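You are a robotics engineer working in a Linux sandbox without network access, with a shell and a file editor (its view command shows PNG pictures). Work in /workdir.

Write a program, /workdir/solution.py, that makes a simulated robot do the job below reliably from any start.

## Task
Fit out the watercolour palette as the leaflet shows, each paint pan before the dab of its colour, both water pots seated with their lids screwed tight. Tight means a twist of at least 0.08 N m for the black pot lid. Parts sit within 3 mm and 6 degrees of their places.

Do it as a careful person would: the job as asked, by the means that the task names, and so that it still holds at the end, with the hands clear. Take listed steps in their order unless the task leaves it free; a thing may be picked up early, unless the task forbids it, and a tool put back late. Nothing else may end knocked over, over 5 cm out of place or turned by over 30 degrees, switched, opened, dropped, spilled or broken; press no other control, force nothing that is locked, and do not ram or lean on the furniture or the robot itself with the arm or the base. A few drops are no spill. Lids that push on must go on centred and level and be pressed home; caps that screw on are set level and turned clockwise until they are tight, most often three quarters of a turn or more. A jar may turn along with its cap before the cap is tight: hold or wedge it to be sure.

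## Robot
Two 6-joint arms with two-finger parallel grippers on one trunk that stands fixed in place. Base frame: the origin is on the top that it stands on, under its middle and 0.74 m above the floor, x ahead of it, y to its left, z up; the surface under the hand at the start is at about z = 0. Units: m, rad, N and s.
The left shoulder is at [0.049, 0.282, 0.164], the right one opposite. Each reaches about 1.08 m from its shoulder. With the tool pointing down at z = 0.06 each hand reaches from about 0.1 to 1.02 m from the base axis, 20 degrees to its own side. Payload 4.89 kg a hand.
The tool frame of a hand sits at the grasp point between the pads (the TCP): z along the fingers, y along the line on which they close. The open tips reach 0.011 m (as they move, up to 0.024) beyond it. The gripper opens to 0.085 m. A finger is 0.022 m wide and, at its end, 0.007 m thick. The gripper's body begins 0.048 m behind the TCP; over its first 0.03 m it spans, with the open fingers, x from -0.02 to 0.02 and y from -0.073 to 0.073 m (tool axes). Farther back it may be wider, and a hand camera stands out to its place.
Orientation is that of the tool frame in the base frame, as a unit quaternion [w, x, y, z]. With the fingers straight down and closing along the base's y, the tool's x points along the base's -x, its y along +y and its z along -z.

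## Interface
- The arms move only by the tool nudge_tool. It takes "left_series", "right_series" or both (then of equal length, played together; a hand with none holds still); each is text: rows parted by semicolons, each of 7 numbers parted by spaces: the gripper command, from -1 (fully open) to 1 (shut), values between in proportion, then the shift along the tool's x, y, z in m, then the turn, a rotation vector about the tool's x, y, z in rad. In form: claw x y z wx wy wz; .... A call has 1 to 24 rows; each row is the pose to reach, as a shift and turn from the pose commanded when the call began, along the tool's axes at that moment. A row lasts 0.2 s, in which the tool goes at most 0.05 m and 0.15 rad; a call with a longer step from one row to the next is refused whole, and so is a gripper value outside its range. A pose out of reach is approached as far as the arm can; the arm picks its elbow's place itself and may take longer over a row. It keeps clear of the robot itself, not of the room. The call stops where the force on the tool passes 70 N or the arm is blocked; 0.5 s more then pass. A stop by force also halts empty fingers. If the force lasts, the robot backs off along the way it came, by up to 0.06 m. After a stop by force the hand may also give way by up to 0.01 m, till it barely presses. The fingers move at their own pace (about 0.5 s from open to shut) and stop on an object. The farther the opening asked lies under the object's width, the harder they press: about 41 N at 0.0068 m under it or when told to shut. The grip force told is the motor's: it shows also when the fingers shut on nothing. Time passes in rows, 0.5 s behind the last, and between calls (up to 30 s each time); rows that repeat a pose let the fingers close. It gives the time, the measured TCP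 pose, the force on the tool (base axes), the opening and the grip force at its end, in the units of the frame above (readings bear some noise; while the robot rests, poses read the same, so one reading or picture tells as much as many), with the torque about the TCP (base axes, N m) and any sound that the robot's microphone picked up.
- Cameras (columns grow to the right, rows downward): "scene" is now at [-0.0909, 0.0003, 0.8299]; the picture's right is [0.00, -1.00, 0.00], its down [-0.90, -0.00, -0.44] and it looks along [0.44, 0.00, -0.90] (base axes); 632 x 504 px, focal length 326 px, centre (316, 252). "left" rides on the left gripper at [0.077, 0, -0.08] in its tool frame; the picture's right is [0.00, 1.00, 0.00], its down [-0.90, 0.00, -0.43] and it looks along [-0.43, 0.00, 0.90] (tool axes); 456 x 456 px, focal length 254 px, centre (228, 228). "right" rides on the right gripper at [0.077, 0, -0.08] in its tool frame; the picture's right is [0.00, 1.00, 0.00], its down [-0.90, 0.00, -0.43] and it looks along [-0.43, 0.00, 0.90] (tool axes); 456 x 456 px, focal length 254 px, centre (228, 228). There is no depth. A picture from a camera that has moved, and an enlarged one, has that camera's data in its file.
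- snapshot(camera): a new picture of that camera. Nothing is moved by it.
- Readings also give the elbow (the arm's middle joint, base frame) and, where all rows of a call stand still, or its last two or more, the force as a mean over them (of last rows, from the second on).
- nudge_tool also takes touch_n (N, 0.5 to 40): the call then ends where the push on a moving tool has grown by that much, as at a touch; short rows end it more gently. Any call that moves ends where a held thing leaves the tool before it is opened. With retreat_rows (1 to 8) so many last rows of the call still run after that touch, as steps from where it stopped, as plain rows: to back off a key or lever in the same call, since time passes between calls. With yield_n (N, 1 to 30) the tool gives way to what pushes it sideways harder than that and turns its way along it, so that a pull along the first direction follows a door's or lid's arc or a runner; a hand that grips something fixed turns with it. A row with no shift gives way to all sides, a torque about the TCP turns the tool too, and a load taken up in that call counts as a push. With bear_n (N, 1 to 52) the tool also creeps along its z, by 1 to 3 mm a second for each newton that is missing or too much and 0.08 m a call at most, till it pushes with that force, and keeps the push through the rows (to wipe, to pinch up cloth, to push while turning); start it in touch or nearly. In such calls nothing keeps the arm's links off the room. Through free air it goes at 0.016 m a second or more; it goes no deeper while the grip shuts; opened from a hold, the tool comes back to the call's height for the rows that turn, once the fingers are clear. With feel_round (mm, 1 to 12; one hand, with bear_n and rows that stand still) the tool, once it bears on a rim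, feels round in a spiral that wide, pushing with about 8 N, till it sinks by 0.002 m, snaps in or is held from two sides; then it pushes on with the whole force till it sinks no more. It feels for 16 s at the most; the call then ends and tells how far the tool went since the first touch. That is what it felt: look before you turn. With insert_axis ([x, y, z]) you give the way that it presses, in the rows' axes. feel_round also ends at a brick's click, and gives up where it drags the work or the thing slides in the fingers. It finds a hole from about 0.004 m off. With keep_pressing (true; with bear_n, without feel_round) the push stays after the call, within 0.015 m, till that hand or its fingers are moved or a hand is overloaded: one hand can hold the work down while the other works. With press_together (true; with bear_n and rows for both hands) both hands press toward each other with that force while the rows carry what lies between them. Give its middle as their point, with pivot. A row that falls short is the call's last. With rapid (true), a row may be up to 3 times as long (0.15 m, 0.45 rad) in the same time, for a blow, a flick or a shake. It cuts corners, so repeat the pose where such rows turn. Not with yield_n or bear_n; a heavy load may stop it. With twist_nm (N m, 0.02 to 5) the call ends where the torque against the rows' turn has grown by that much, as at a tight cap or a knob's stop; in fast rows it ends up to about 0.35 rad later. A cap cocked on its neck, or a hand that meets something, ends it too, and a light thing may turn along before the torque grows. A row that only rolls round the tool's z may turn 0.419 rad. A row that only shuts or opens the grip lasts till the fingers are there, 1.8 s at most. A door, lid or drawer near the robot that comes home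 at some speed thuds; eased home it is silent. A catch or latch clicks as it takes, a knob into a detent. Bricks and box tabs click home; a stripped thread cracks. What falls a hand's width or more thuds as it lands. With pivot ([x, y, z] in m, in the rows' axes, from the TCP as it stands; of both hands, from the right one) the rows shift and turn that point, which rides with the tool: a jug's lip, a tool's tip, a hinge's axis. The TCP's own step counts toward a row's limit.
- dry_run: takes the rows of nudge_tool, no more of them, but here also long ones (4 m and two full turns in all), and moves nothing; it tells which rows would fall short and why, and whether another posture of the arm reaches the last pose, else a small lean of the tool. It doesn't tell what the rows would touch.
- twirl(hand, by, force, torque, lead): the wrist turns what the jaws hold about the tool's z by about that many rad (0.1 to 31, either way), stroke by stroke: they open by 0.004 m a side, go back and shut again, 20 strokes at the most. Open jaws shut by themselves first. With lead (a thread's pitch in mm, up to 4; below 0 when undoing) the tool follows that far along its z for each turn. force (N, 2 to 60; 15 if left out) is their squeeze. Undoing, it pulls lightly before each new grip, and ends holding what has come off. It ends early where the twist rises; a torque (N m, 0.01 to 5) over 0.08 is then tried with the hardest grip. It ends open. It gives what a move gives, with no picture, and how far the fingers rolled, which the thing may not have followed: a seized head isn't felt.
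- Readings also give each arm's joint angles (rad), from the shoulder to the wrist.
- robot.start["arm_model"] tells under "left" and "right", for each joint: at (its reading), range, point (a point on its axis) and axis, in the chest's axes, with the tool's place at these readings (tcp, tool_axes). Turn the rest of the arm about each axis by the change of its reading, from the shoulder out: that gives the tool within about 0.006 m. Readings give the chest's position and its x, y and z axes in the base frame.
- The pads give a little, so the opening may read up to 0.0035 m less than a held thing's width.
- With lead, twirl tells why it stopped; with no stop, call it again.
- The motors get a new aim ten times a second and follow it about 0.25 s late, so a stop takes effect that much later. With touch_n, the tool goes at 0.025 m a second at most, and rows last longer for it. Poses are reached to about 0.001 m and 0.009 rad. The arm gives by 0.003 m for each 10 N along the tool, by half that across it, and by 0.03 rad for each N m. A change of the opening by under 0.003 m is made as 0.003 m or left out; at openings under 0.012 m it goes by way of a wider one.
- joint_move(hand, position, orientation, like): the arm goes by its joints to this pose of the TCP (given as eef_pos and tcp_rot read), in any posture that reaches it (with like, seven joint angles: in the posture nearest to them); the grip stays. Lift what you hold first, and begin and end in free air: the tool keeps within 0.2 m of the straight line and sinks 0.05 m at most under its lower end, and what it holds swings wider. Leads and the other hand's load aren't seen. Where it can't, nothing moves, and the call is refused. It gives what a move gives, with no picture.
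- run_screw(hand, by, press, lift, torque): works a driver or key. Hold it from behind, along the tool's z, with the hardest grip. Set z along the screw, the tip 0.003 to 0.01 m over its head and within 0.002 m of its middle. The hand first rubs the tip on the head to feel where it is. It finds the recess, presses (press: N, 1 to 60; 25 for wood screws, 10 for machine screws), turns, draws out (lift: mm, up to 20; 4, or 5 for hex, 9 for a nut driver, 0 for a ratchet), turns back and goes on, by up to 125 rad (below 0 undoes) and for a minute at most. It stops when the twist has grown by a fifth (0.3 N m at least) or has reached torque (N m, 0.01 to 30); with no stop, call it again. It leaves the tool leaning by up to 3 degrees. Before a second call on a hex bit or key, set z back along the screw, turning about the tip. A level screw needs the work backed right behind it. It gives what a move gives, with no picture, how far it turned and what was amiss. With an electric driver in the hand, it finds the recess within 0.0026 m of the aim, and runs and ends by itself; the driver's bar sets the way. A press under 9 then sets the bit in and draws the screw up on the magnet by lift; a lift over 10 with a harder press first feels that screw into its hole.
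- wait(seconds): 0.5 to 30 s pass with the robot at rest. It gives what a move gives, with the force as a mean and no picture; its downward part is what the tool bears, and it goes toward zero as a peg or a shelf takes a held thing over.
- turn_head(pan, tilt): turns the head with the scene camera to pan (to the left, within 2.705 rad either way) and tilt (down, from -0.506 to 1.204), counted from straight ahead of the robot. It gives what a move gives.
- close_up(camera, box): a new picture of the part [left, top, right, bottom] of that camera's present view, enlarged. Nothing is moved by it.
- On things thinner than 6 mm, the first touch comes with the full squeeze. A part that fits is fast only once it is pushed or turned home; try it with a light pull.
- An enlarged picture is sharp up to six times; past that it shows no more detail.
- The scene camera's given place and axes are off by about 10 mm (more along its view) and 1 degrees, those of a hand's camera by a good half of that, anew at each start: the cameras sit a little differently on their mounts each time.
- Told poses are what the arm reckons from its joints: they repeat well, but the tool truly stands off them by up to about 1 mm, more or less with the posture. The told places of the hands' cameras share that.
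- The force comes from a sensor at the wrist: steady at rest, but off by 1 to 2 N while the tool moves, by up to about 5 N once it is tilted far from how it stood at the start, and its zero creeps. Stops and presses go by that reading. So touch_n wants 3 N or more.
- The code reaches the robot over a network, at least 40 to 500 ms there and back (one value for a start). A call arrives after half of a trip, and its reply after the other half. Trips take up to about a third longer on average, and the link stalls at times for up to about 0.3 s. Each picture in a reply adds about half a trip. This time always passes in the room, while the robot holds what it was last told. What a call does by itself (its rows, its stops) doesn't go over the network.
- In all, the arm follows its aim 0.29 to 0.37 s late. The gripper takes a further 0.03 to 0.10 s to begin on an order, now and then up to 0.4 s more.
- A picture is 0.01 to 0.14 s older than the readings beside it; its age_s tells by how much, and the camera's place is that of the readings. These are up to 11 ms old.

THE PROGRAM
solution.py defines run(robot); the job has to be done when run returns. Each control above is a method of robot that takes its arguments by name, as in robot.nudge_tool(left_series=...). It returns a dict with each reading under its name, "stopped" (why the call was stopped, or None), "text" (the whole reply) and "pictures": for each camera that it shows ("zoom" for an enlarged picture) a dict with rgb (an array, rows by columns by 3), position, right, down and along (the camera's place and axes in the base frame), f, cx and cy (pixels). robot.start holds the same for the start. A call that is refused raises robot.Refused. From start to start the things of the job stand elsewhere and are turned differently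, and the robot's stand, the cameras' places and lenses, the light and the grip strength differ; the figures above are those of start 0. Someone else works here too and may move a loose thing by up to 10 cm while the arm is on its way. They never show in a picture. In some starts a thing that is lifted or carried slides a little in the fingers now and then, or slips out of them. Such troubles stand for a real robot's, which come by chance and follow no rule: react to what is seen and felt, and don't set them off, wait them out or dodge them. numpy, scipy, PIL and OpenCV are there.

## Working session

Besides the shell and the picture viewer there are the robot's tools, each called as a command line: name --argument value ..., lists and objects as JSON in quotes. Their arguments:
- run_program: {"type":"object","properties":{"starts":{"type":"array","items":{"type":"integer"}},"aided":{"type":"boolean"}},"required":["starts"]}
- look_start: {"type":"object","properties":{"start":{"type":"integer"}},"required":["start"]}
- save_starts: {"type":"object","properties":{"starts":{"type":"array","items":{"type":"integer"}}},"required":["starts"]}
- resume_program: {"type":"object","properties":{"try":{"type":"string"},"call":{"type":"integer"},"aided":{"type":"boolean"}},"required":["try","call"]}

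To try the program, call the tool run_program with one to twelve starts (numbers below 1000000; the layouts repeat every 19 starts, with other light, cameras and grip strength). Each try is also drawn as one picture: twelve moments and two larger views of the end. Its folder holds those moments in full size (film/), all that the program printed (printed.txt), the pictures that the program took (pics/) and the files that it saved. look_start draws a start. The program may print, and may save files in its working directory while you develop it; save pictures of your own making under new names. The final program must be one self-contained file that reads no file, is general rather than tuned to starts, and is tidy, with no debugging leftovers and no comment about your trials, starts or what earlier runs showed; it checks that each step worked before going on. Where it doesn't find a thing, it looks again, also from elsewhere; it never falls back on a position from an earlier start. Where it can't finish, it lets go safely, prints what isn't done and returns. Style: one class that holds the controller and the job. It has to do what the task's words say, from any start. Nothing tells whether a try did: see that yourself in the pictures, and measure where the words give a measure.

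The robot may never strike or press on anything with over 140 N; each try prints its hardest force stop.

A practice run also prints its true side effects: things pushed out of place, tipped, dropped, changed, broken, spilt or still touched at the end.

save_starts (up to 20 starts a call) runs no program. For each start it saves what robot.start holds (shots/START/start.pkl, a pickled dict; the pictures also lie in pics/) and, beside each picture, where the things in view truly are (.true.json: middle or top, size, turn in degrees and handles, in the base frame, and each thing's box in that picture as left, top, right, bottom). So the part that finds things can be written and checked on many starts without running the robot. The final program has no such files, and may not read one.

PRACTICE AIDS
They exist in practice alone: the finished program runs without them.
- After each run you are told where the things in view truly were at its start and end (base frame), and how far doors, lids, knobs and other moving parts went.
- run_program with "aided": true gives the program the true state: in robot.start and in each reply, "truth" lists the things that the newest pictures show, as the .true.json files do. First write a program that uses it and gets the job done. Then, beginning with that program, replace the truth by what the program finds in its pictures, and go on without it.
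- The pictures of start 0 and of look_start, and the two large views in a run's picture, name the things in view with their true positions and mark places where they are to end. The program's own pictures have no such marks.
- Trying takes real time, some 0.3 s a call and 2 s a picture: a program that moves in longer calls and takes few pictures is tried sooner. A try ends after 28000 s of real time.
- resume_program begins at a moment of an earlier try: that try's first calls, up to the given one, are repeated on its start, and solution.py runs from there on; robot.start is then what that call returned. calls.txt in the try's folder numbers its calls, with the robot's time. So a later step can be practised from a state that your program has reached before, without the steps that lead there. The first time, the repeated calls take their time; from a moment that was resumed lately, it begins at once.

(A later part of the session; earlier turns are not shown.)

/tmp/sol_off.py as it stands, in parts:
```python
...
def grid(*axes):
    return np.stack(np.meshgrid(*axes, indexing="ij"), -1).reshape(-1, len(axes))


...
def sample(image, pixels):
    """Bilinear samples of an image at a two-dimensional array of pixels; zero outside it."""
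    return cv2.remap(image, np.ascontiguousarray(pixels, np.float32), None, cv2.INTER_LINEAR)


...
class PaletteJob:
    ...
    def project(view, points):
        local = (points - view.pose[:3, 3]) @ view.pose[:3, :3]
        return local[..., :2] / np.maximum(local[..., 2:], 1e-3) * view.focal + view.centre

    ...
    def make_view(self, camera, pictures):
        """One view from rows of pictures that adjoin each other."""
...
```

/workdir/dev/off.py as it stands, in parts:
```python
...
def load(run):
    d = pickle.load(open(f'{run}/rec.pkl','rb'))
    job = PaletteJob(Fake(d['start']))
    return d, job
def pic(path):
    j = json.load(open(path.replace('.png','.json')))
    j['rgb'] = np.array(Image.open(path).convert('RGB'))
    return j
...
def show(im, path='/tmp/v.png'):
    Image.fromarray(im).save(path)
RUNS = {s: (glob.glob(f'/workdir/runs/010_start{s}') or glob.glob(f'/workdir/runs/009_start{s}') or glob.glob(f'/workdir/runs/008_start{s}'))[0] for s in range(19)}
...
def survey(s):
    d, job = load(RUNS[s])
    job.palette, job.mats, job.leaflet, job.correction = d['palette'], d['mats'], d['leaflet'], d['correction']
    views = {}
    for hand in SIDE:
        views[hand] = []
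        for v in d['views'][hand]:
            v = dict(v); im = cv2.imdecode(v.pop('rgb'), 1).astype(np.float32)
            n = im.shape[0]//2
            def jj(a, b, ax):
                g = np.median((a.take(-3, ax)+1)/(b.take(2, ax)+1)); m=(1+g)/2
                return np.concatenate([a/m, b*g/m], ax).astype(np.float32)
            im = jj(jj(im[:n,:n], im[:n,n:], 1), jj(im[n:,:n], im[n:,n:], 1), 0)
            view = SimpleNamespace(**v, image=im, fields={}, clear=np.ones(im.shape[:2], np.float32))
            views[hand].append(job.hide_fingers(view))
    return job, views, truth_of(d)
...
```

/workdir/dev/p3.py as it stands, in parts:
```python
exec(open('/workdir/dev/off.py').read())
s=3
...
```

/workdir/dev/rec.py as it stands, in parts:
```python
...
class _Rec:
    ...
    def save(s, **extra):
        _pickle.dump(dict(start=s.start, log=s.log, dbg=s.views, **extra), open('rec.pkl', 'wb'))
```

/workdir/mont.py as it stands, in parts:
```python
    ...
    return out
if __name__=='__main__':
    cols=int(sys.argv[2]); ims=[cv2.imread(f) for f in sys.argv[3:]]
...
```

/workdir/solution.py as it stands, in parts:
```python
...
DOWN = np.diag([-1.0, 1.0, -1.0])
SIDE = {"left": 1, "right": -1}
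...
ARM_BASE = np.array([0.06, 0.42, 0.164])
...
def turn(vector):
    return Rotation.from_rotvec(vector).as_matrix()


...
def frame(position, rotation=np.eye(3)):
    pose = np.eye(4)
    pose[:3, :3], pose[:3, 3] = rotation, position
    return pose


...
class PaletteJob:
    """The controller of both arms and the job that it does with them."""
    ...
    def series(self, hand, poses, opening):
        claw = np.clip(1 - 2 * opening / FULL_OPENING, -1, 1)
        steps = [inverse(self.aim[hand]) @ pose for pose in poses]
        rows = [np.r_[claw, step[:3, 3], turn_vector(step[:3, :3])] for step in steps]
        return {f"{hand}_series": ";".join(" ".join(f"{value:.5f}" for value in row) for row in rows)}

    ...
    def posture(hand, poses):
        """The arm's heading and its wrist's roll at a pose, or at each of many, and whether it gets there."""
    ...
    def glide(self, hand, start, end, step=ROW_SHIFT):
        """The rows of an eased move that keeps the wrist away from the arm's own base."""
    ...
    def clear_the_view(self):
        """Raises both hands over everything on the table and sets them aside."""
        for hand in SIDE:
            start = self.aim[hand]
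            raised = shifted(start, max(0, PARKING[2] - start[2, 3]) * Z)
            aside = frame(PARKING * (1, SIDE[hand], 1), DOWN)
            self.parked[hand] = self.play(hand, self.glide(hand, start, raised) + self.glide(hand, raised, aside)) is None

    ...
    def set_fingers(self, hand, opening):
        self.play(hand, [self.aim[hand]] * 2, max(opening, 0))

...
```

```bash
cd /workdir; cat > dev/q1.py <<'E'
import pickle,sys,collections,re
for s in sys.argv[1:]:
    d=pickle.load(open(f'runs/{s}/rec.pkl','rb')); print('==',s)
    last=None;k=0
    for i,(n,kw,r) in enumerate(d['log']):
        if n=='dry_run' and (isinstance(r,str) or 'fall short' in r['text']):
            t=(r if isinstance(r,str) else r['text'])
            if k<7: print(i+1,t[:330].replace('\n',' | '))
            k+=1
E
python dev/q1.py 014_start0 014_start1 014_start13 014_start15 014_start5
```

```text
== 014_start0
368 left hand would fall short: row 15, 16, 17, 18, 19, 20, 21, 22, 23, 24 (row 15: the arm would meet the robot's body; short by 0.037 m and 0.279 rad; no clear posture reaches the last pose from here; it does with the tool turned by [0.07, 0.454, -0.244] rad about the base axes)
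369 left hand would fall short: row 15, 16, 17, 18, 19, 20, 21, 22, 23, 24 (row 15: the arm would meet the robot's body; short by 0.037 m and 0.279 rad; no clear posture reaches the last pose from here; it does with the tool turned by [0.07, 0.454, -0.244] rad about the base axes)
370 left hand would fall short: row 15, 16, 17, 18, 19, 20, 21, 22, 23, 24 (row 15: the arm would meet the robot's body; short by 0.016 m and 0.122 rad; no clear posture reaches the last pose from here; it does with the tool turned by [0.07, 0.454, -0.244] rad about the base axes)
371 left hand would fall short: row 9, 10, 11, 12, 13, 14, 15, 16, 17, 18 (row 9: the arm would meet the robot's body; short by 0.01 m and 0.017 rad; no clear posture reaches the last pose from here; it does with the tool turned by [0.07, 0.454, -0.244] rad about the base axes)
372 left hand would fall short: row 9, 10, 11, 12, 13, 14, 15, 16, 17, 18 (row 9: the arm would meet the robot's body; short by 0.01 m and 0.017 rad; no clear posture reaches the last pose from here; it does with the tool turned by [0.07, 0.454, -0.244] rad about the base axes)
373 left hand would fall short: row 11, 12, 13, 14, 15, 16, 17, 18, 19, 20 (row 11: the arm would meet the robot's body; short by 0.007 m and 0.017 rad; no clear posture reaches the last pose from here; it does with the tool turned by [0.07, 0.454, -0.244] rad about the base axes)
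374 left hand would fall short: row 15, 16, 17, 18 (row 15: the arm would meet the robot's body; short by 0.033 m and 0.052 rad; no clear posture reaches the last pose from here; it does with the tool turned by [-0.157, 0.175, -0.087] rad about the base axes)
== 014_start1
195 left hand would fall short: row 16, 17, 18, 19, 20, 21, 22 (row 16: the arm would meet the robot's body; short by 0.008 m and 0.052 rad; no clear posture reaches the last pose from here; it does with the tool turned by [-0.14, 0.209, -0.07] rad about the base axes)
196 left hand would fall short: row 18, 19, 20, 21, 22, 23, 24 (row 18: the arm would meet the robot's body; short by 0.012 m and 0.087 rad; no clear posture reaches the last pose from here; it does with the tool turned by [-0.14, 0.209, -0.07] rad about the base axes)
197 left hand would fall short: row 17, 18, 19, 20, 21, 22, 23, 24 (row 17: the arm would meet the robot's body; short by 0.003 m and 0.017 rad; no clear posture reaches the last pose from here; it does with the tool turned by [-0.14, 0.209, -0.07] rad about the base axes)
225 left hand would fall short: row 20, 21, 22 (row 20: the arm would meet the robot's body; short by 0.008 m and 0.14 rad; another posture of the arm reaches the last pose)
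226 left hand would fall short: row 20, 21, 22 (row 20: the arm would meet the robot's body; short by 0.008 m and 0.14 rad; another posture of the arm reaches the last pose)
227 left hand would fall short: row 20, 21, 22, 23, 24 (row 20: the arm would meet the robot's body; short by 0.009 m and 0.192 rad; another posture of the arm reaches the last pose)
228 left hand would fall short: row 11 (row 11: the arm would meet the robot's body; short by 0.006 m and 0.052 rad; no clear posture reaches the last pose from here; it does with the tool turned by [-0.262, 0.07, 0.0] rad about the base axes)
== 014_start13
229 left hand would fall short: row 16, 17, 18, 19, 20, 21, 22, 23, 24 (row 16: the arm would meet the robot's body; short by 0.016 m and 0.07 rad; no clear posture reaches the last pose from here; it does with the tool turned by [-0.192, 0.07, -0.157] rad about the base axes)
230 left hand would fall short: row 16, 17, 18, 19, 20, 21, 22, 23, 24 (row 16: the arm would meet the robot's body; short by 0.016 m and 0.07 rad; no clear posture reaches the last pose from here; it does with the tool turned by [-0.192, 0.07, -0.157] rad about the base axes)
231 left hand would fall short: row 18, 19, 20, 21, 22, 23, 24 (row 18: the arm would meet the robot's body; short by 0.029 m and 0.14 rad; no clear posture reaches the last pose from here; it does with the tool turned by [-0.192, 0.07, -0.157] rad about the base axes)
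234 right hand would fall short: row 17, 18, 19, 20, 21, 22 (row 17: the arm would meet the other arm; short by 0.006 m and 0.017 rad; no clear posture reaches the last pose from here; it does with the tool turned by [-0.035, 0.332, 0.401] rad about the base axes)
235 right hand would fall short: row 19, 20, 21, 22, 23, 24 (row 19: the arm would meet the other arm; short by 0.028 m and 0.052 rad; no clear posture reaches the last pose from here; it does with the tool turned by [-0.035, 0.332, 0.401] rad about the base axes)
236 right hand would fall short: row 17, 18, 19, 20, 21, 22 (row 17: the arm would meet the other arm; short by 0.004 m and 0.0 rad; no clear posture reaches the last pose from here; it does with the tool turned by [-0.035, 0.332, 0.401] rad about the base axes)
258 left hand would fall short: row 9, 10, 11, 12, 13, 14, 15, 16, 17 (row 9: the arm would meet the robot's body; short by 0.006 m and 0.07 rad; no clear posture reaches the last pose from here; it does with the tool turned by [-0.035, 0.262, -0.454] rad about the base axes)
== 014_start15
278 left hand would fall short: row 16, 17, 18, 19 (row 16: the arm would meet the robot's body; short by 0.004 m and 0.052 rad; no clear posture reaches the last pose from here; it does with the tool turned by [0.0, 0.244, 0.087] rad about the base axes)
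279 left hand would fall short: row 16, 17, 18, 19 (row 16: the arm would meet the robot's body; short by 0.004 m and 0.052 rad; no clear posture reaches the last pose from here; it does with the tool turned by [0.0, 0.244, 0.087] rad about the base axes)
280 left hand would fall short: row 16, 17, 18, 19, 20, 21 (row 16: the arm would meet the robot's body; short by 0.004 m and 0.07 rad; no clear posture reaches the last pose from here; it does with the tool turned by [0.0, 0.244, 0.087] rad about the base axes)
281 left hand would fall short: row 3, 4, 5, 6, 7, 8, 9, 10 (row 3: the arm would meet the robot's body; short by 0.008 m and 0.052 rad; no clear posture reaches the last pose from here; it does with the tool turned by [-0.035, 0.244, -0.087] rad about the base axes)
282 left hand would fall short: row 3, 4, 5, 6, 7, 8, 9, 10 (row 3: the arm would meet the robot's body; short by 0.008 m and 0.052 rad; no clear posture reaches the last pose from here; it does with the tool turned by [-0.035, 0.244, -0.087] rad about the base axes)
283 left hand would fall short: row 3, 4, 5, 6, 7, 8, 9, 10 (row 3: the arm would meet the robot's body; short by 0.005 m and 0.035 rad; no clear posture reaches the last pose from here; it does with the tool turned by [-0.035, 0.244, -0.087] rad about the base axes)
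286 left hand would fall short: row 7, 8, 9, 10, 11, 12, 13, 14, 15, 16, 17, 18, 19, 20, 21, 22, 23, 24 (row 7: the arm would meet the robot's body; short by 0.0 m and 0.07 rad; no clear posture reaches the last pose from here; it does with the tool turned by [0.332, 0.367, -0.175] rad about the base axes)
== 014_start5
660 right hand would fall short: row 12, 13, 14, 15, 16, 17, 18, 19, 20 (row 12: the arm would meet the robot's body; short by 0.017 m and 0.087 rad; no clear posture reaches the last pose from here; it does with the tool turned by [-0.122, 0.209, 0.087] rad about the base axes)
661 right hand would fall short: row 12, 13, 14, 15, 16, 17, 18, 19, 20 (row 12: the arm would meet the robot's body; short by 0.017 m and 0.087 rad; no clear posture reaches the last pose from here; it does with the tool turned by [-0.122, 0.209, 0.087] rad about the base axes)
662 right hand would fall short: row 12, 13, 14, 15, 16, 17, 18, 19, 20, 21, 22 (row 12: the arm would meet the robot's body; short by 0.014 m and 0.07 rad; no clear posture reaches the last pose from here; it does with the tool turned by [-0.122, 0.209, 0.087] rad about the base axes)
663 right hand would fall short: row 11, 12, 13, 14, 15, 16, 17 (row 11: the arm would meet the robot's body; short by 0.011 m and 0.052 rad; another posture of the arm reaches the last pose)
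664 right hand would fall short: row 11, 12, 13, 14, 15, 16, 17 (row 11: the arm would meet the robot's body; short by 0.011 m and 0.052 rad; another posture of the arm reaches the last pose)
665 right hand would fall short: row 11, 12, 13, 14, 15, 16, 17, 18, 19 (row 11: the arm would meet the robot's body; short by 0.005 m and 0.017 rad; another posture of the arm reaches the last pose)
666 right hand would fall short: row 13, 14, 15, 16, 17, 18, 19, 20, 21, 22 (row 13: the arm would meet the robot's body; short by 0.021 m and 0.122 rad; no clear posture reaches the last pose from here; it does with the tool turned by [0.14, 0.209, 0.052] rad about the base axes)
```

View /workdir/runs/014_start15/film.png

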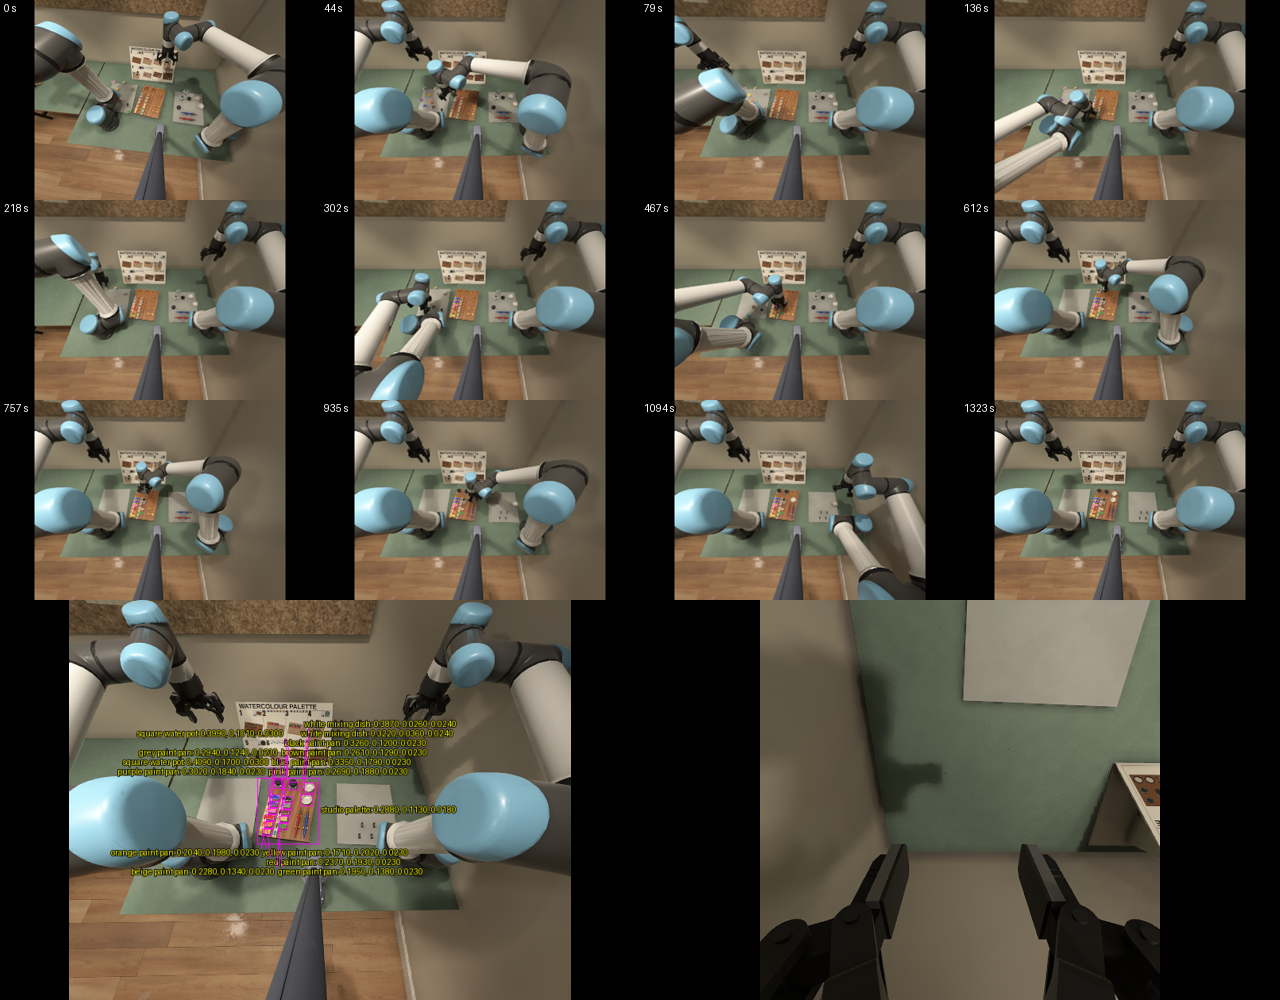

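```bash
cd /workdir; cat > dev/q2.py <<'E'
import pickle,sys,numpy as np
for s in sys.argv[1:]:
    d=pickle.load(open(f'runs/{s}/rec.pkl','rb')); print('==',s)
    for h in ('left','right'):
        E=np.array([r[h+'_elbow'] for n,kw,r in d['log'] if isinstance(r,dict) and h+'_elbow' in r])
        print(h,'elbow range',E.min(0),E.max(0), 'start', d['start'][h+'_elbow'])
    k=0
    for i,(n,kw,r) in enumerate(d['log']):
        if isinstance(r,dict) and r.get('stopped') and 'blocked' in r['stopped'] and k<12:
            k+=1
            h='left' if 'left_series' in kw else 'right'
            print(i+1,r['stopped'][:100],r[h+'_elbow'],r[h+'_eef_pos'],r[h+'_joint angles'])
E
python dev/q2.py 014_start15 014_start1 014_start5 014_start13 014_start0 014_start3; python - <<'E'
import pickle
d=pickle.load(open('/workdir/shots/0/start.pkl','rb'))
import json; print(json.dumps(d['arm_model']['left']))
print(d['text'][:3000])
E
```

```text
== 014_start15
left elbow range [-0.2119  0.2101  0.4853] [0.184  0.54   0.5892] start [0.0691, 0.43, 0.589]
right elbow range [-0.296  -0.494   0.3841] [ 0.2337 -0.115   0.5892] start [0.1271, -0.3701, 0.581]
285 stopped in row 11 (left hand): the arm was blocked (arm near the robot's body); the commanded pose i [-0.0643, 0.4039, 0.57] [0.1927, 0.4139, 0.0913] [-0.07, -0.298, 0.0, 2.562, 1.625, 2.084, -0.569]
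369 stopped in row 12 (left hand): the arm was blocked (arm near the robot's body); the commanded pose i [-0.069, 0.4141, 0.569] [0.1834, 0.4101, 0.1131] [0.009, -0.307, 0.0, 2.52, 1.489, 2.114, -0.52]
668 stopped in row 14 (right hand): the arm was blocked (forearm on something outside); the commanded po [-0.0309, -0.4832, 0.5741] [0.2111, -0.131, 0.0897] [0.667, -0.264, 0.0, 2.501, 2.238, 1.573, 1.824]
670 stopped in row 5 (right hand): the arm was blocked; the commanded pose is now the measured one [-0.0259, -0.4819, 0.5758] [0.2052, -0.1275, 0.0871] [0.686, -0.251, 0.0, 2.499, 2.241, 1.571, 1.588]
672 stopped in row 4 (right hand): the arm was blocked; the commanded pose is now the measured one [-0.0421, -0.488, 0.571] [0.2004, -0.14, 0.0867] [0.644, -0.293, 0.0, 2.52, 2.197, 1.548, 1.642]
674 stopped in row 5 (right hand): the arm was blocked (forearm on something outside); the commanded pos [-0.0339, -0.484, 0.5738] [0.1961, -0.1358, 0.0837] [0.654, -0.271, 0.0, 2.51, 2.183, 1.536, 1.419]
676 stopped in row 5 (right hand): the arm was blocked (forearm on something outside); the commanded pos [-0.0231, -0.4808, 0.576] [0.1907, -0.1361, 0.083] [0.702, -0.246, 0.0, 2.487, 2.157, 1.576, 1.115]
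678 stopped in row 5 (right hand): the arm was blocked (forearm on something outside); the commanded pos [-0.0129, -0.4791, 0.5788] [0.1834, -0.1385, 0.0813] [0.75, -0.222, 0.0, 2.468, 2.124, 1.621, 1.405]
680 stopped in row 4 (right hand): the arm was blocked (forearm on something outside); the commanded pos [-0.0079, -0.4781, 0.58] [0.1794, -0.1329, 0.0816] [0.789, -0.211, 0.0, 2.463, 2.138, 1.637, 1.267]
682 stopped in row 4 (right hand): the arm was blocked (forearm on something outside); the commanded pos [-0.002, -0.4769, 0.5813] [0.176, -0.1276, 0.0818] [0.824, -0.199, 0.0, 2.456, 2.152, 1.655, 1.398]
706 stopped in row 11 (right hand): the arm was blocked; the commanded pose is now the measured one [-0.0071, -0.4778, 0.58] [0.2029, -0.127, 0.0828] [0.789, -0.209, 0.0, 2.496, 2.29, 1.689, -1.19]
711 stopped in row 4 (right hand): the arm was blocked; the commanded pose is now the measured one [-0.0341, -0.4869, 0.5729] [0.2059, -0.1489, 0.0826] [0.679, -0.276, 0.0, 2.527, 2.231, 1.632, -1.21]
== 014_start1
left elbow range [-0.1729  0.245   0.474 ] [0.2722 0.497  0.5893] start [0.1082, 0.4089, 0.586]
right elbow range [-0.1779 -0.4961  0.5122] [ 0.2411 -0.2701  0.5892] start [0.0641, -0.4121, 0.5889]
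159 stopped in row 7 (left hand): the arm was blocked (hand on something outside); the commanded pose is [0.2508, 0.441, 0.5428] [0.611, 0.3971, 0.1983] [-0.147, 0.469, 0.0, 1.325, 1.272, 1.698, -0.103]
== 014_start5
left elbow range [-0.132   0.2932  0.4709] [0.3452 0.5409 0.5892] start [0.18, 0.4199, 0.572]
right elbow range [-0.2002 -0.5001  0.499 ] [ 0.2169 -0.2401  0.5893] start [0.0891, -0.406, 0.588]
94 stopped in row 21 (left hand): the arm was blocked (hand on something outside); the commanded pose i [0.3121, 0.4401, 0.506] [0.5343, 0.3642, 0.0927] [-0.106, 0.635, 0.0, 1.436, 1.152, 1.689, 0.614]
== 014_start13
left elbow range [-0.261   0.1251  0.4342] [0.247  0.4769 0.5891] start [0.0339, 0.416, 0.5879]
right elbow range [-0.195  -0.4719  0.4889] [ 0.287  -0.2321  0.5892] start [0.178, -0.4051, 0.5722]
== 014_start0
left elbow range [-0.176   0.2659  0.474 ] [0.34   0.529  0.5891] start [0.1089, 0.4089, 0.5862]
right elbow range [-0.205  -0.5049  0.496 ] [ 0.2209 -0.279   0.5892] start [0.1491, -0.3939, 0.5791]
== 014_start3
left elbow range [-0.187   0.2401  0.4881] [0.2679 0.522  0.5893] start [0.075, 0.4151, 0.589]
right elbow range [-0.2229 -0.4719  0.4741] [ 0.287  -0.2312  0.5893] start [0.135, -0.3862, 0.581]
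{"at": [0.07732, 0.11816, 0.0, 1.71269, 1.83102, 1.57027, 0.07767], "range": [[-2.96706, 2.96706], [-1.65806, 1.95477], [0.0, 0.0], [0.03491, 2.86234], [-1.15192, 4.76475], [-2.96706, 2.96706], [-3.05433, 3.05433]], "point": [[0.06, 0.42, 0.0], [0.0493, 0.2824, 0.0], [0.0493, 0.2824, 0.0], [0.1094, 0.4092, 0.4221], [0.4871, 0.3799, 0.3213], [0.4773, 0.2533, 0.3213], [0.577, 0.2455, 0.2214]], "axis": [[0.0, 0.0, -1.0], [0.0772, 0.997, 0.0], [0.0, 0.0, 0.0], [0.0772, 0.997, 0.0], [-0.0772, -0.997, 0.0], [0.997, -0.0772, 0.0003], [-0.0003, 0.0005, 1.0]], "slides": [false, false, false, false, false, false, false], "tcp": [0.5771, 0.2455, 0.0793], "tool_axes": [[-1.0, -0.0004, -0.0003], [-0.0004, 1.0, -0.0005], [0.0003, -0.0005, -1.0]]}
t: 0.0
left_eef_pos: [0.577, 0.2455, 0.2434]
left_tcp_rot: [0.0, 0.0, 1.0, 0.0]
left_force: [0.0, 0.0, 0.0]
left_ft_torque: [0.0, 0.0, 0.0]
left_gripper_width: 0.0853
left_grip_force: 0.0
left_joint angles: [0.077, 0.119, 0.0, 1.712, 1.831, 1.571, 0.079]
left_elbow: [0.1089, 0.4089, 0.5862]
right_eef_pos: [0.5938, -0.1671, 0.2524]
right_tcp_rot: [0.0, 0.0, 1.0, 0.0]
right_force: [0.0, 0.0, 0.0]
right_ft_torque: [0.0, 0.0, 0.0]
right_gripper_width: 0.0853
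right_grip_force: 0.0
right_joint angles: [0.213, 0.218, 0.0, 1.569, 1.787, 1.571, 0.213]
right_elbow: [0.1491, -0.3939, 0.5791]
chest position: [0.0, -0.0001, 0.164]
chest axes: [[1.0, 0.0, 0.0], [0.0, 1.0, 0.0], [0.0, 0.0, 1.0]]
head pan, tilt: [0.005, 1.112]
```

```bash
cd /workdir; python - <<'E'
from PIL import Image
import numpy as np,glob
ims=[Image.open(glob.glob(f'shots/{s}/pics/*scene.png')[0]).convert('RGB').resize((316,252)) for s in range(19)]
W=Image.new('RGB',(316*5,252*4))
from PIL import ImageDraw
for i,im in enumerate(ims):
    ImageDraw.Draw(im).text((5,5),str(i),fill=(255,255,0)); W.paste(im,(316*(i%5),252*(i//5)))
W.save('/tmp/v.png')
E
```

```text
(no output)
```

View /tmp/v.png

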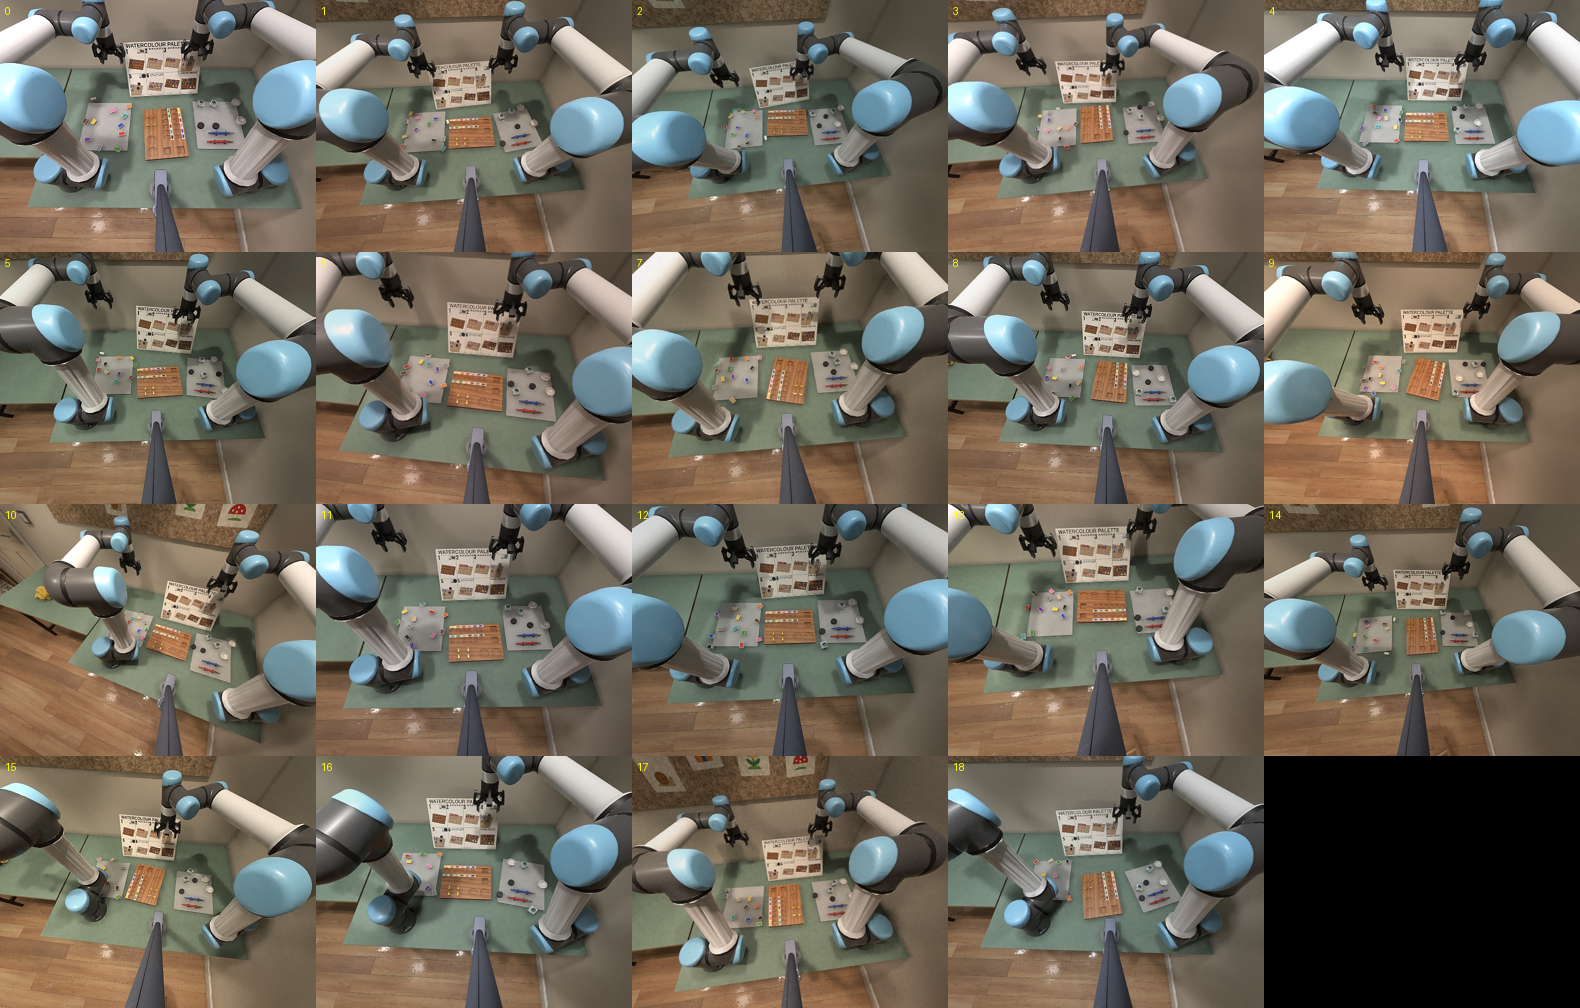

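```bash
cd /workdir; cat > dev/q3.py <<'E'
import pickle,sys,numpy as np
d=pickle.load(open(f'runs/{sys.argv[1]}/rec.pkl','rb'))
for a in sys.argv[2:]:
    n,kw,r=d['log'][int(a)-1]
    h='left' if 'left_series' in kw else 'right'
    rows=kw.get(h+'_series','').split(';')
    print('--',a,n,{k:v for k,v in kw.items() if 'series' not in k},len(rows),rows[-1])
    if isinstance(r,str): print(r); continue
    print('  ',r.get('t'),[l for l in r['text'].split('\n') if not any(l.startswith(p) for p in ('left_','right_','chest','head','t:'))][:4])
    if h+'_eef_pos' in r: print('  ',r[h+'_eef_pos'],r[h+'_force'],r[h+'_gripper_width'],r[h+'_joint angles'])
E
python dev/q3.py 014_start15 252 255; python dev/q3.py 014_start3 127 130 566 569; python dev/q3.py 014_start5 567 570 617;  python dev/q3.py 014_start0 576 579; python dev/q3.py 014_start13 412 415
```

```text
-- 252 nudge_tool {} 8 0.03529 0.18132 0.20538 0.03951 -0.20347 0.33979 0.57094
   298.5 ["left joints allow a turn about the tool's z of: [0.0, -0.175]"]
   [0.1867, 0.406, 0.0817] [-0.1, -1.2, 1.6] 0.0409 [-0.199, -0.63, 0.0, 2.686, 1.738, 1.976, -0.871]
-- 255 nudge_tool {'touch_n': 5} 11 0.03529 -0.02021 0.00097 0.04108 -0.00037 0.00363 -0.00404
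   300.9 ["left hand out of reach, approached as far as the arm can: row 2 (row 2: the arm would meet the robot's body; short by 0.005 m and 0.0 rad)", "left joints allow a turn about the tool's z of: [0.0, -0.175]"]
   [0.1868, 0.4062, 0.0818] [0.2, -1.2, 1.3] 0.0409 [-0.199, -0.628, 0.0, 2.686, 1.738, 1.976, -0.869]
-- 127 wait {'seconds': 0.5} 1 
   146.7 []
   [0.4801, -0.3701, 0.3402] [0.4, 0.8, 0.2] 0.0852 [-0.208, -0.215, 0.0, 1.777, 1.559, 1.564, -0.208]
-- 130 nudge_tool {'touch_n': 5} 11 0.03529 0.00339 -0.00075 0.04720 0.00081 -0.00670 -0.00351
   150.5 ["left hand out of reach, approached as far as the arm can: row 9 (row 9: the arm would meet the robot's body; short by 0.005 m and 0.0 rad)", "left joints allow a turn about the tool's z of: [3.491, -2.443]"]
   [0.1917, 0.2223, 0.0481] [-1.2, -0.5, 0.9] 0.0408 [0.422, -0.527, 0.0, 2.773, 2.283, 1.602, 0.517]
-- 566 nudge_tool {} 14 0.50588 0.16795 -0.37222 -0.08214 0.20541 0.18575 -1.54586
   761.3 ["right joints allow a turn about the tool's z of: [1.396, -1.222]"]
   [0.2618, -0.3248, 0.0854] [0.2, 1.5, -0.3] 0.0212 [-0.206, -0.724, 0.0, 2.7, 1.976, 1.569, -1.772]
-- 569 nudge_tool {'touch_n': 5} 10 0.50588 0.00061 -0.00106 0.04447 0.00142 0.00497 -0.00436
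   765.0 ["right hand out of reach, approached as far as the arm can: row 8 (row 8: the arm would meet the robot's body; short by 0.004 m and 0.0 rad)", "right joints allow a turn about the tool's z of: [1.396, -1.222]"]
   [0.2627, -0.3255, 0.0557] [0.4, 1.0, 0.3] 0.0212 [-0.208, -0.639, 0.0, 2.766, 2.126, 1.569, -1.773]
-- 567 nudge_tool {} 13 0.50588 0.06365 -0.19961 0.02556 -0.21882 0.17878 -1.49350
   770.5 ["right joints allow a turn about the tool's z of: [1.047, -1.396]", 'stops so far: 1']
   [0.2236, -0.324, 0.0846] [-0.3, 0.3, 0.2] 0.0211 [-0.239, -0.661, 0.0, 2.641, 1.731, 1.58, -1.651]
-- 570 nudge_tool {'touch_n': 5} 11 0.50588 0.00251 -0.00034 0.04579 -0.00312 0.01863 -0.01829
   773.5 ["right hand out of reach, approached as far as the arm can: row 5 (row 5: the arm would meet the robot's body; short by 0.006 m and 0.0 rad)", "right joints allow a turn about the tool's z of: [0.175, -1.396]", 'stops so far: 1']
   [0.2205, -0.3253, 0.0722] [0.3, 0.3, 0.6] 0.0211 [-0.227, -0.634, 0.0, 2.667, 1.78, 1.595, -1.655]
-- 617 close_up {'camera': 'right', 'box': [73, 96, 371, 394]} 1 
   None ['1.53 times; it has an f, cx and cy of its own']
-- 576 nudge_tool {} 12 0.50588 0.02144 -0.28069 0.02400 0.12018 0.14930 -1.30213
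   775.9 ["right joints allow a turn about the tool's z of: [4.538, -1.571]"]
   [0.2397, -0.3127, 0.0854] [0.1, 0.5, 0.8] 0.0209 [0.086, -0.656, 0.0, 2.691, 2.023, 1.747, -1.492]
-- 579 nudge_tool {'touch_n': 5} 11 0.50588 -0.00813 0.00062 0.04451 -0.00014 0.00366 0.00427
   780.2 ["right hand out of reach, approached as far as the arm can: row 11 (row 11: the arm would meet the robot's body; short by 0.007 m and 0.0 rad)", "right joints allow a turn about the tool's z of: [4.538, -1.571]"]
   [0.2393, -0.3128, 0.0473] [0.3, -0.1, 1.1] 0.0209 [0.087, -0.536, 0.0, 2.773, 2.225, 1.749, -1.491]
-- 412 nudge_tool {} 16 0.03529 0.03984 -0.03368 0.15572 -0.48287 -0.79355 -1.68748
   395.1 ["left joints allow a turn about the tool's z of: [4.887, -1.047]"]
   [0.2235, 0.3718, 0.0839] [-1.1, 0.8, 0.1] 0.0409 [0.178, -0.56, 0.0, 2.71, 2.002, 2.066, 1.897]
-- 415 nudge_tool {'touch_n': 5} 11 0.03529 0.02245 0.00028 0.04050 -0.00542 -0.00220 0.00261
   398.8 ["left hand out of reach, approached as far as the arm can: row 9 (row 9: the arm would meet the robot's body; short by 0.004 m and 0.0 rad)", "left joints allow a turn about the tool's z of: [4.887, -1.047]"]
   [0.2232, 0.3729, 0.05] [-0.1, 1.0, 0.0] 0.0409 [0.171, -0.429, 0.0, 2.777, 2.192, 2.066, 1.888]
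```

```bash
cd /workdir; ls runs; ls runs/010_start2/pics | head; cat > dev/w1.py <<'E'
exec(open('/workdir/dev/off.py').read())
def whole(s):
    d, job = load(RUNS[s]); job.palette, job.mats, job.leaflet, job.correction = d['palette'], d['mats'], d['leaflet'], d['correction']
    p=[f for f in sorted(glob.glob(RUNS[s]+'/pics/*scene.png'))][-1]
    return job, job.make_view('scene', [[pic(p)]])
if __name__=='__main__':
    ims=[]
    for s in (15,0,13,18,10,6):
        job,v=whole(s)
        xs=np.arange(1.0,-0.3,-0.0025); ys=np.arange(0.9,-0.9,-0.0025)
        pts=grid(xs,ys,[0]).reshape(len(xs),len(ys),3)
        im=np.clip(sample(v.image,job.project(v,pts)),0,255).astype(np.uint8)
        for x in np.arange(-0.2,1.0,0.2): cv2.putText(im,f'{x:.1f}',(0,int((1-x)/0.0025)),0,0.4,(255,255,0)); im[int((1-x)/0.0025),::6]=(255,255,0)
        for y in np.arange(-0.8,0.9,0.2): cv2.putText(im,f'{y:.1f}',(int((0.9-y)/0.0025),12),0,0.4,(255,255,0)); im[::6,int((0.9-y)/0.0025)]=(255,255,0)
        ims.append(im)
    show(np.vstack([np.hstack(ims[i:i+2]) for i in (0,2,4)]))
E
export OMP_NUM_THREADS=1 OPENBLAS_NUM_THREADS=1; python dev/w1.py
```

```text
002_start1
003_start0
004_start0
005_start0
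006_start0
007_start0
008_start15
008_start2
009_start0
009_start1
009_start3
009_start4
009_start5
009_start6
009_start7
009_start8
010_start10
010_start11
010_start12
010_start13
010_start14
010_start15
010_start16
010_start17
010_start18
010_start9
011_start0
011_start4
012_start0
013_start0
014_start0
014_start1
014_start13
014_start15
014_start3
014_start5ls: cannot access 'runs/010_start2/pics': No such file or directory
```

View /tmp/v.png

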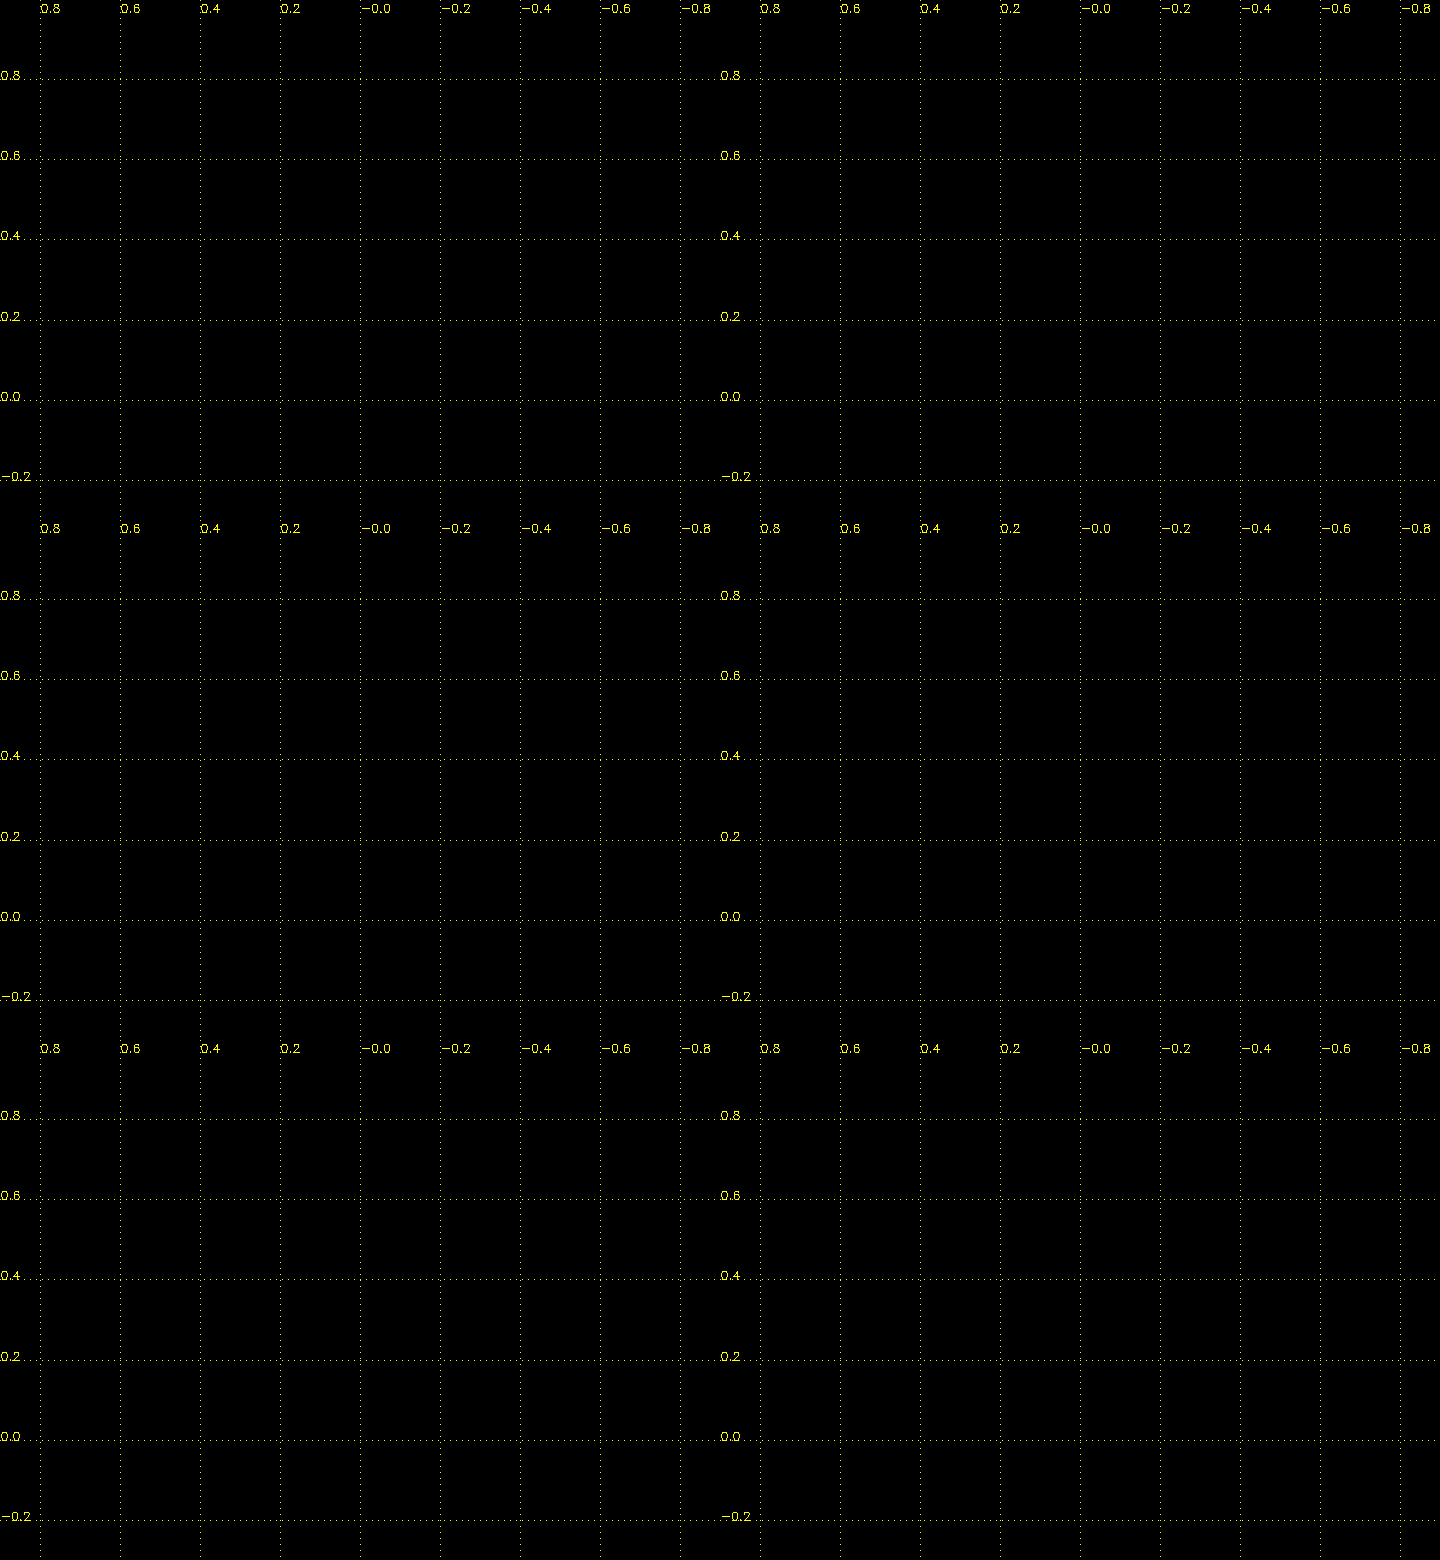

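```bash
cd /workdir; ls runs/010_start15/pics | head -20;  ls runs/010_start15/pics | grep scene; cat runs/010_start15/pics/$(ls runs/010_start15/pics | grep scene.json | tail -1)
```

```text
000_left.json
000_left.png
000_right.json
000_right.png
000_scene.json
000_scene.png
005_scene.json
005_scene.png
006_zoom.json
006_zoom.png
010_right.json
010_right.png
013_right.json
013_right.png
017_right.json
017_right.png
020_right.json
020_right.png
026_left.json
026_left.png
000_scene.json
000_scene.png
005_scene.json
005_scene.png
081_scene.json
081_scene.png
{"position": [-0.073, -0.0, 0.9769], "right": [0.0001, -1.0, 0.0], "down": [0.3896, 0.0, -0.921], "along": [0.921, 0.0001, 0.3896], "f": 246.6, "cx": 316.0, "cy": 252.0, "age_s": 0.034}
```

```bash
cd /workdir; sed -i "s/scene.png'))\]\[-1\]/scene.png'))][1]/; s/for s in (15,0,13,18,10,6)/for s in (15,0,13,18)/; s/for i in (0,2,4)/for i in (0,2)/" dev/w1.py; export OMP_NUM_THREADS=1 OPENBLAS_NUM_THREADS=1; python dev/w1.py
```

```text
(no output)
```

View /tmp/v.png

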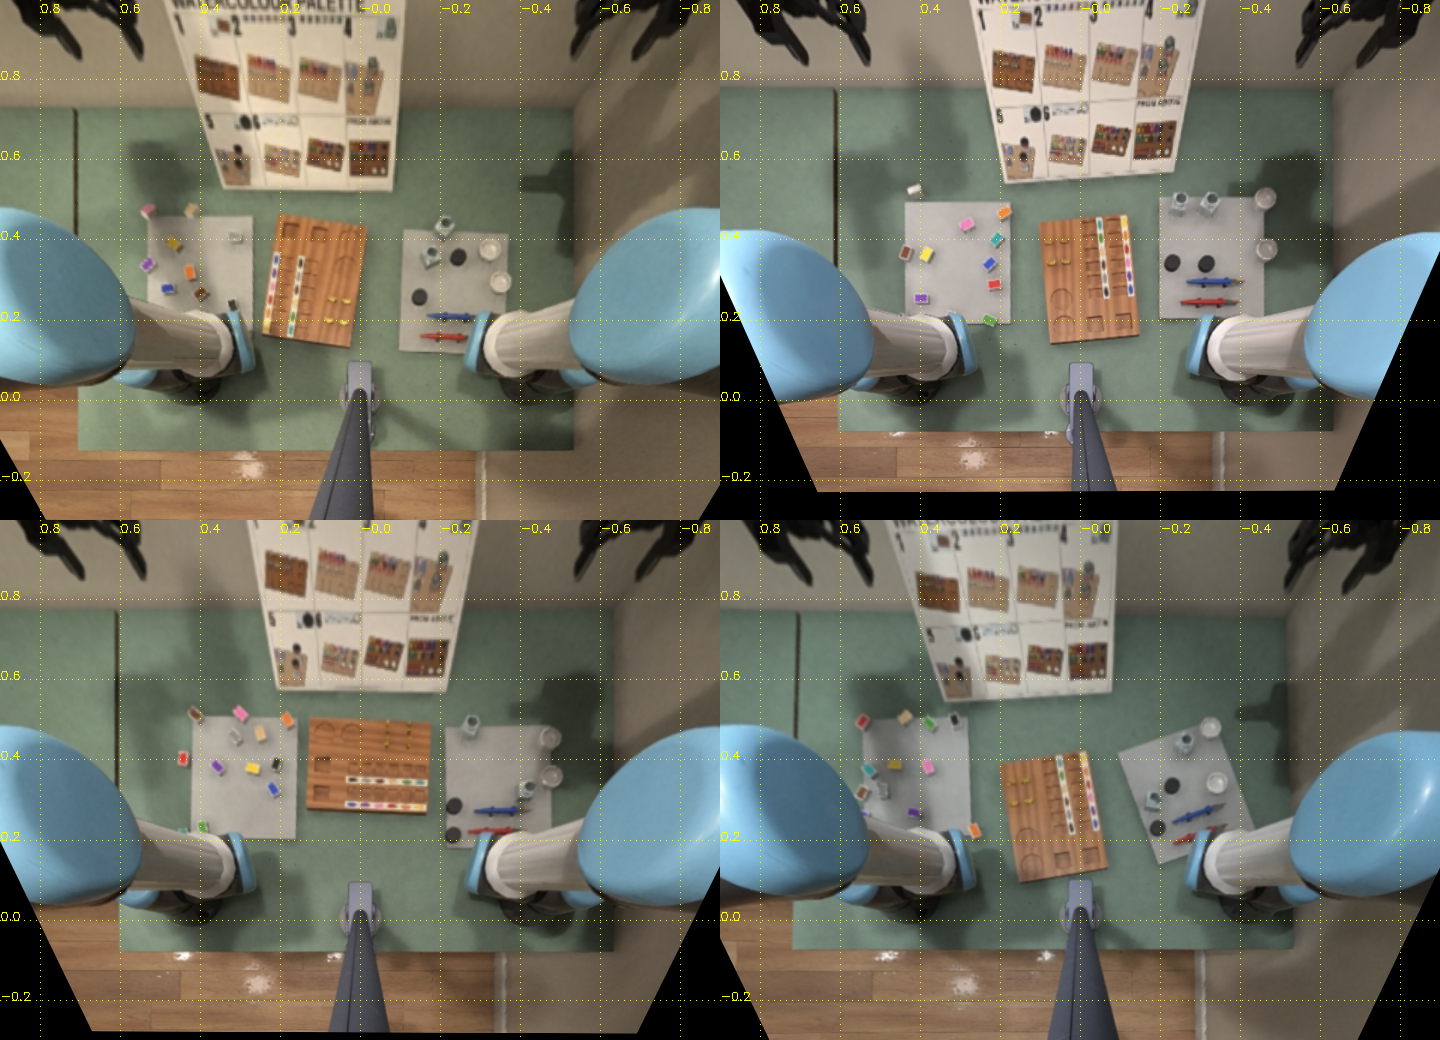

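```bash
cd /workdir; cat > dev/x3.py <<'E'

import re as _re, pickle as _pk
def run(robot):
    job = PaletteJob(robot); job.clear_the_view()
    rng = np.random.default_rng(1); out = []
    for hand, opening, count in (('left', 0.041, 700), ('left', 0.085, 250), ('right', 0.06, 250)):
        job.set_fingers(hand, opening); side = SIDE[hand]; k = 0
        while k < count:
            kind = rng.random()
            lean = rng.uniform(0, 1.1) * rng.random() ** 0.5; way = rng.uniform(-np.pi, np.pi)
            R = turn(lean * np.array([np.cos(way), np.sin(way), 0])) @ turn(rng.uniform(-np.pi, np.pi) * Z) @ DOWN
            z = rng.uniform(0.01, 0.1) if rng.random() < 0.75 else rng.uniform(0.1, 0.35)
            if kind < 0.8:
                d = side * rng.uniform(-1.2, 0.7); centre = ARM_BASE * (1, side, 0)
            else:
                d = rng.uniform(-0.9, 0.9); centre = np.zeros(3)
            out_dir = np.array([np.cos(d), np.sin(d), 0])
            radii = np.linspace(0.34, 0.06, 21) if kind < 0.8 else np.linspace(0.26, 0.02, 21)
            poses = np.array([frame(centre + r * out_dir + z * Z, R) for r in radii])
            P = job.posture(hand, poses)
            if not P.fine[:3].all(): continue
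            first = job.glide(hand, job.aim[hand], poses[0]); n = len(first)
            rows = [first[n // 3], first[2 * n // 3]] + list(poses)
            try:
                text = robot.dry_run(**job.series(hand, rows, opening))['text']
            except robot.Refused as e:
                continue
            out.append((hand, opening, np.array(rows), text)); k += 1
    _pk.dump(out, open('dry.pkl', 'wb')); print(len(out))
E
cat src/*.py dev/x3.py > solution.py; python -c "import py_compile; py_compile.compile('solution.py', doraise=True)"
```

```text
(no output)
```

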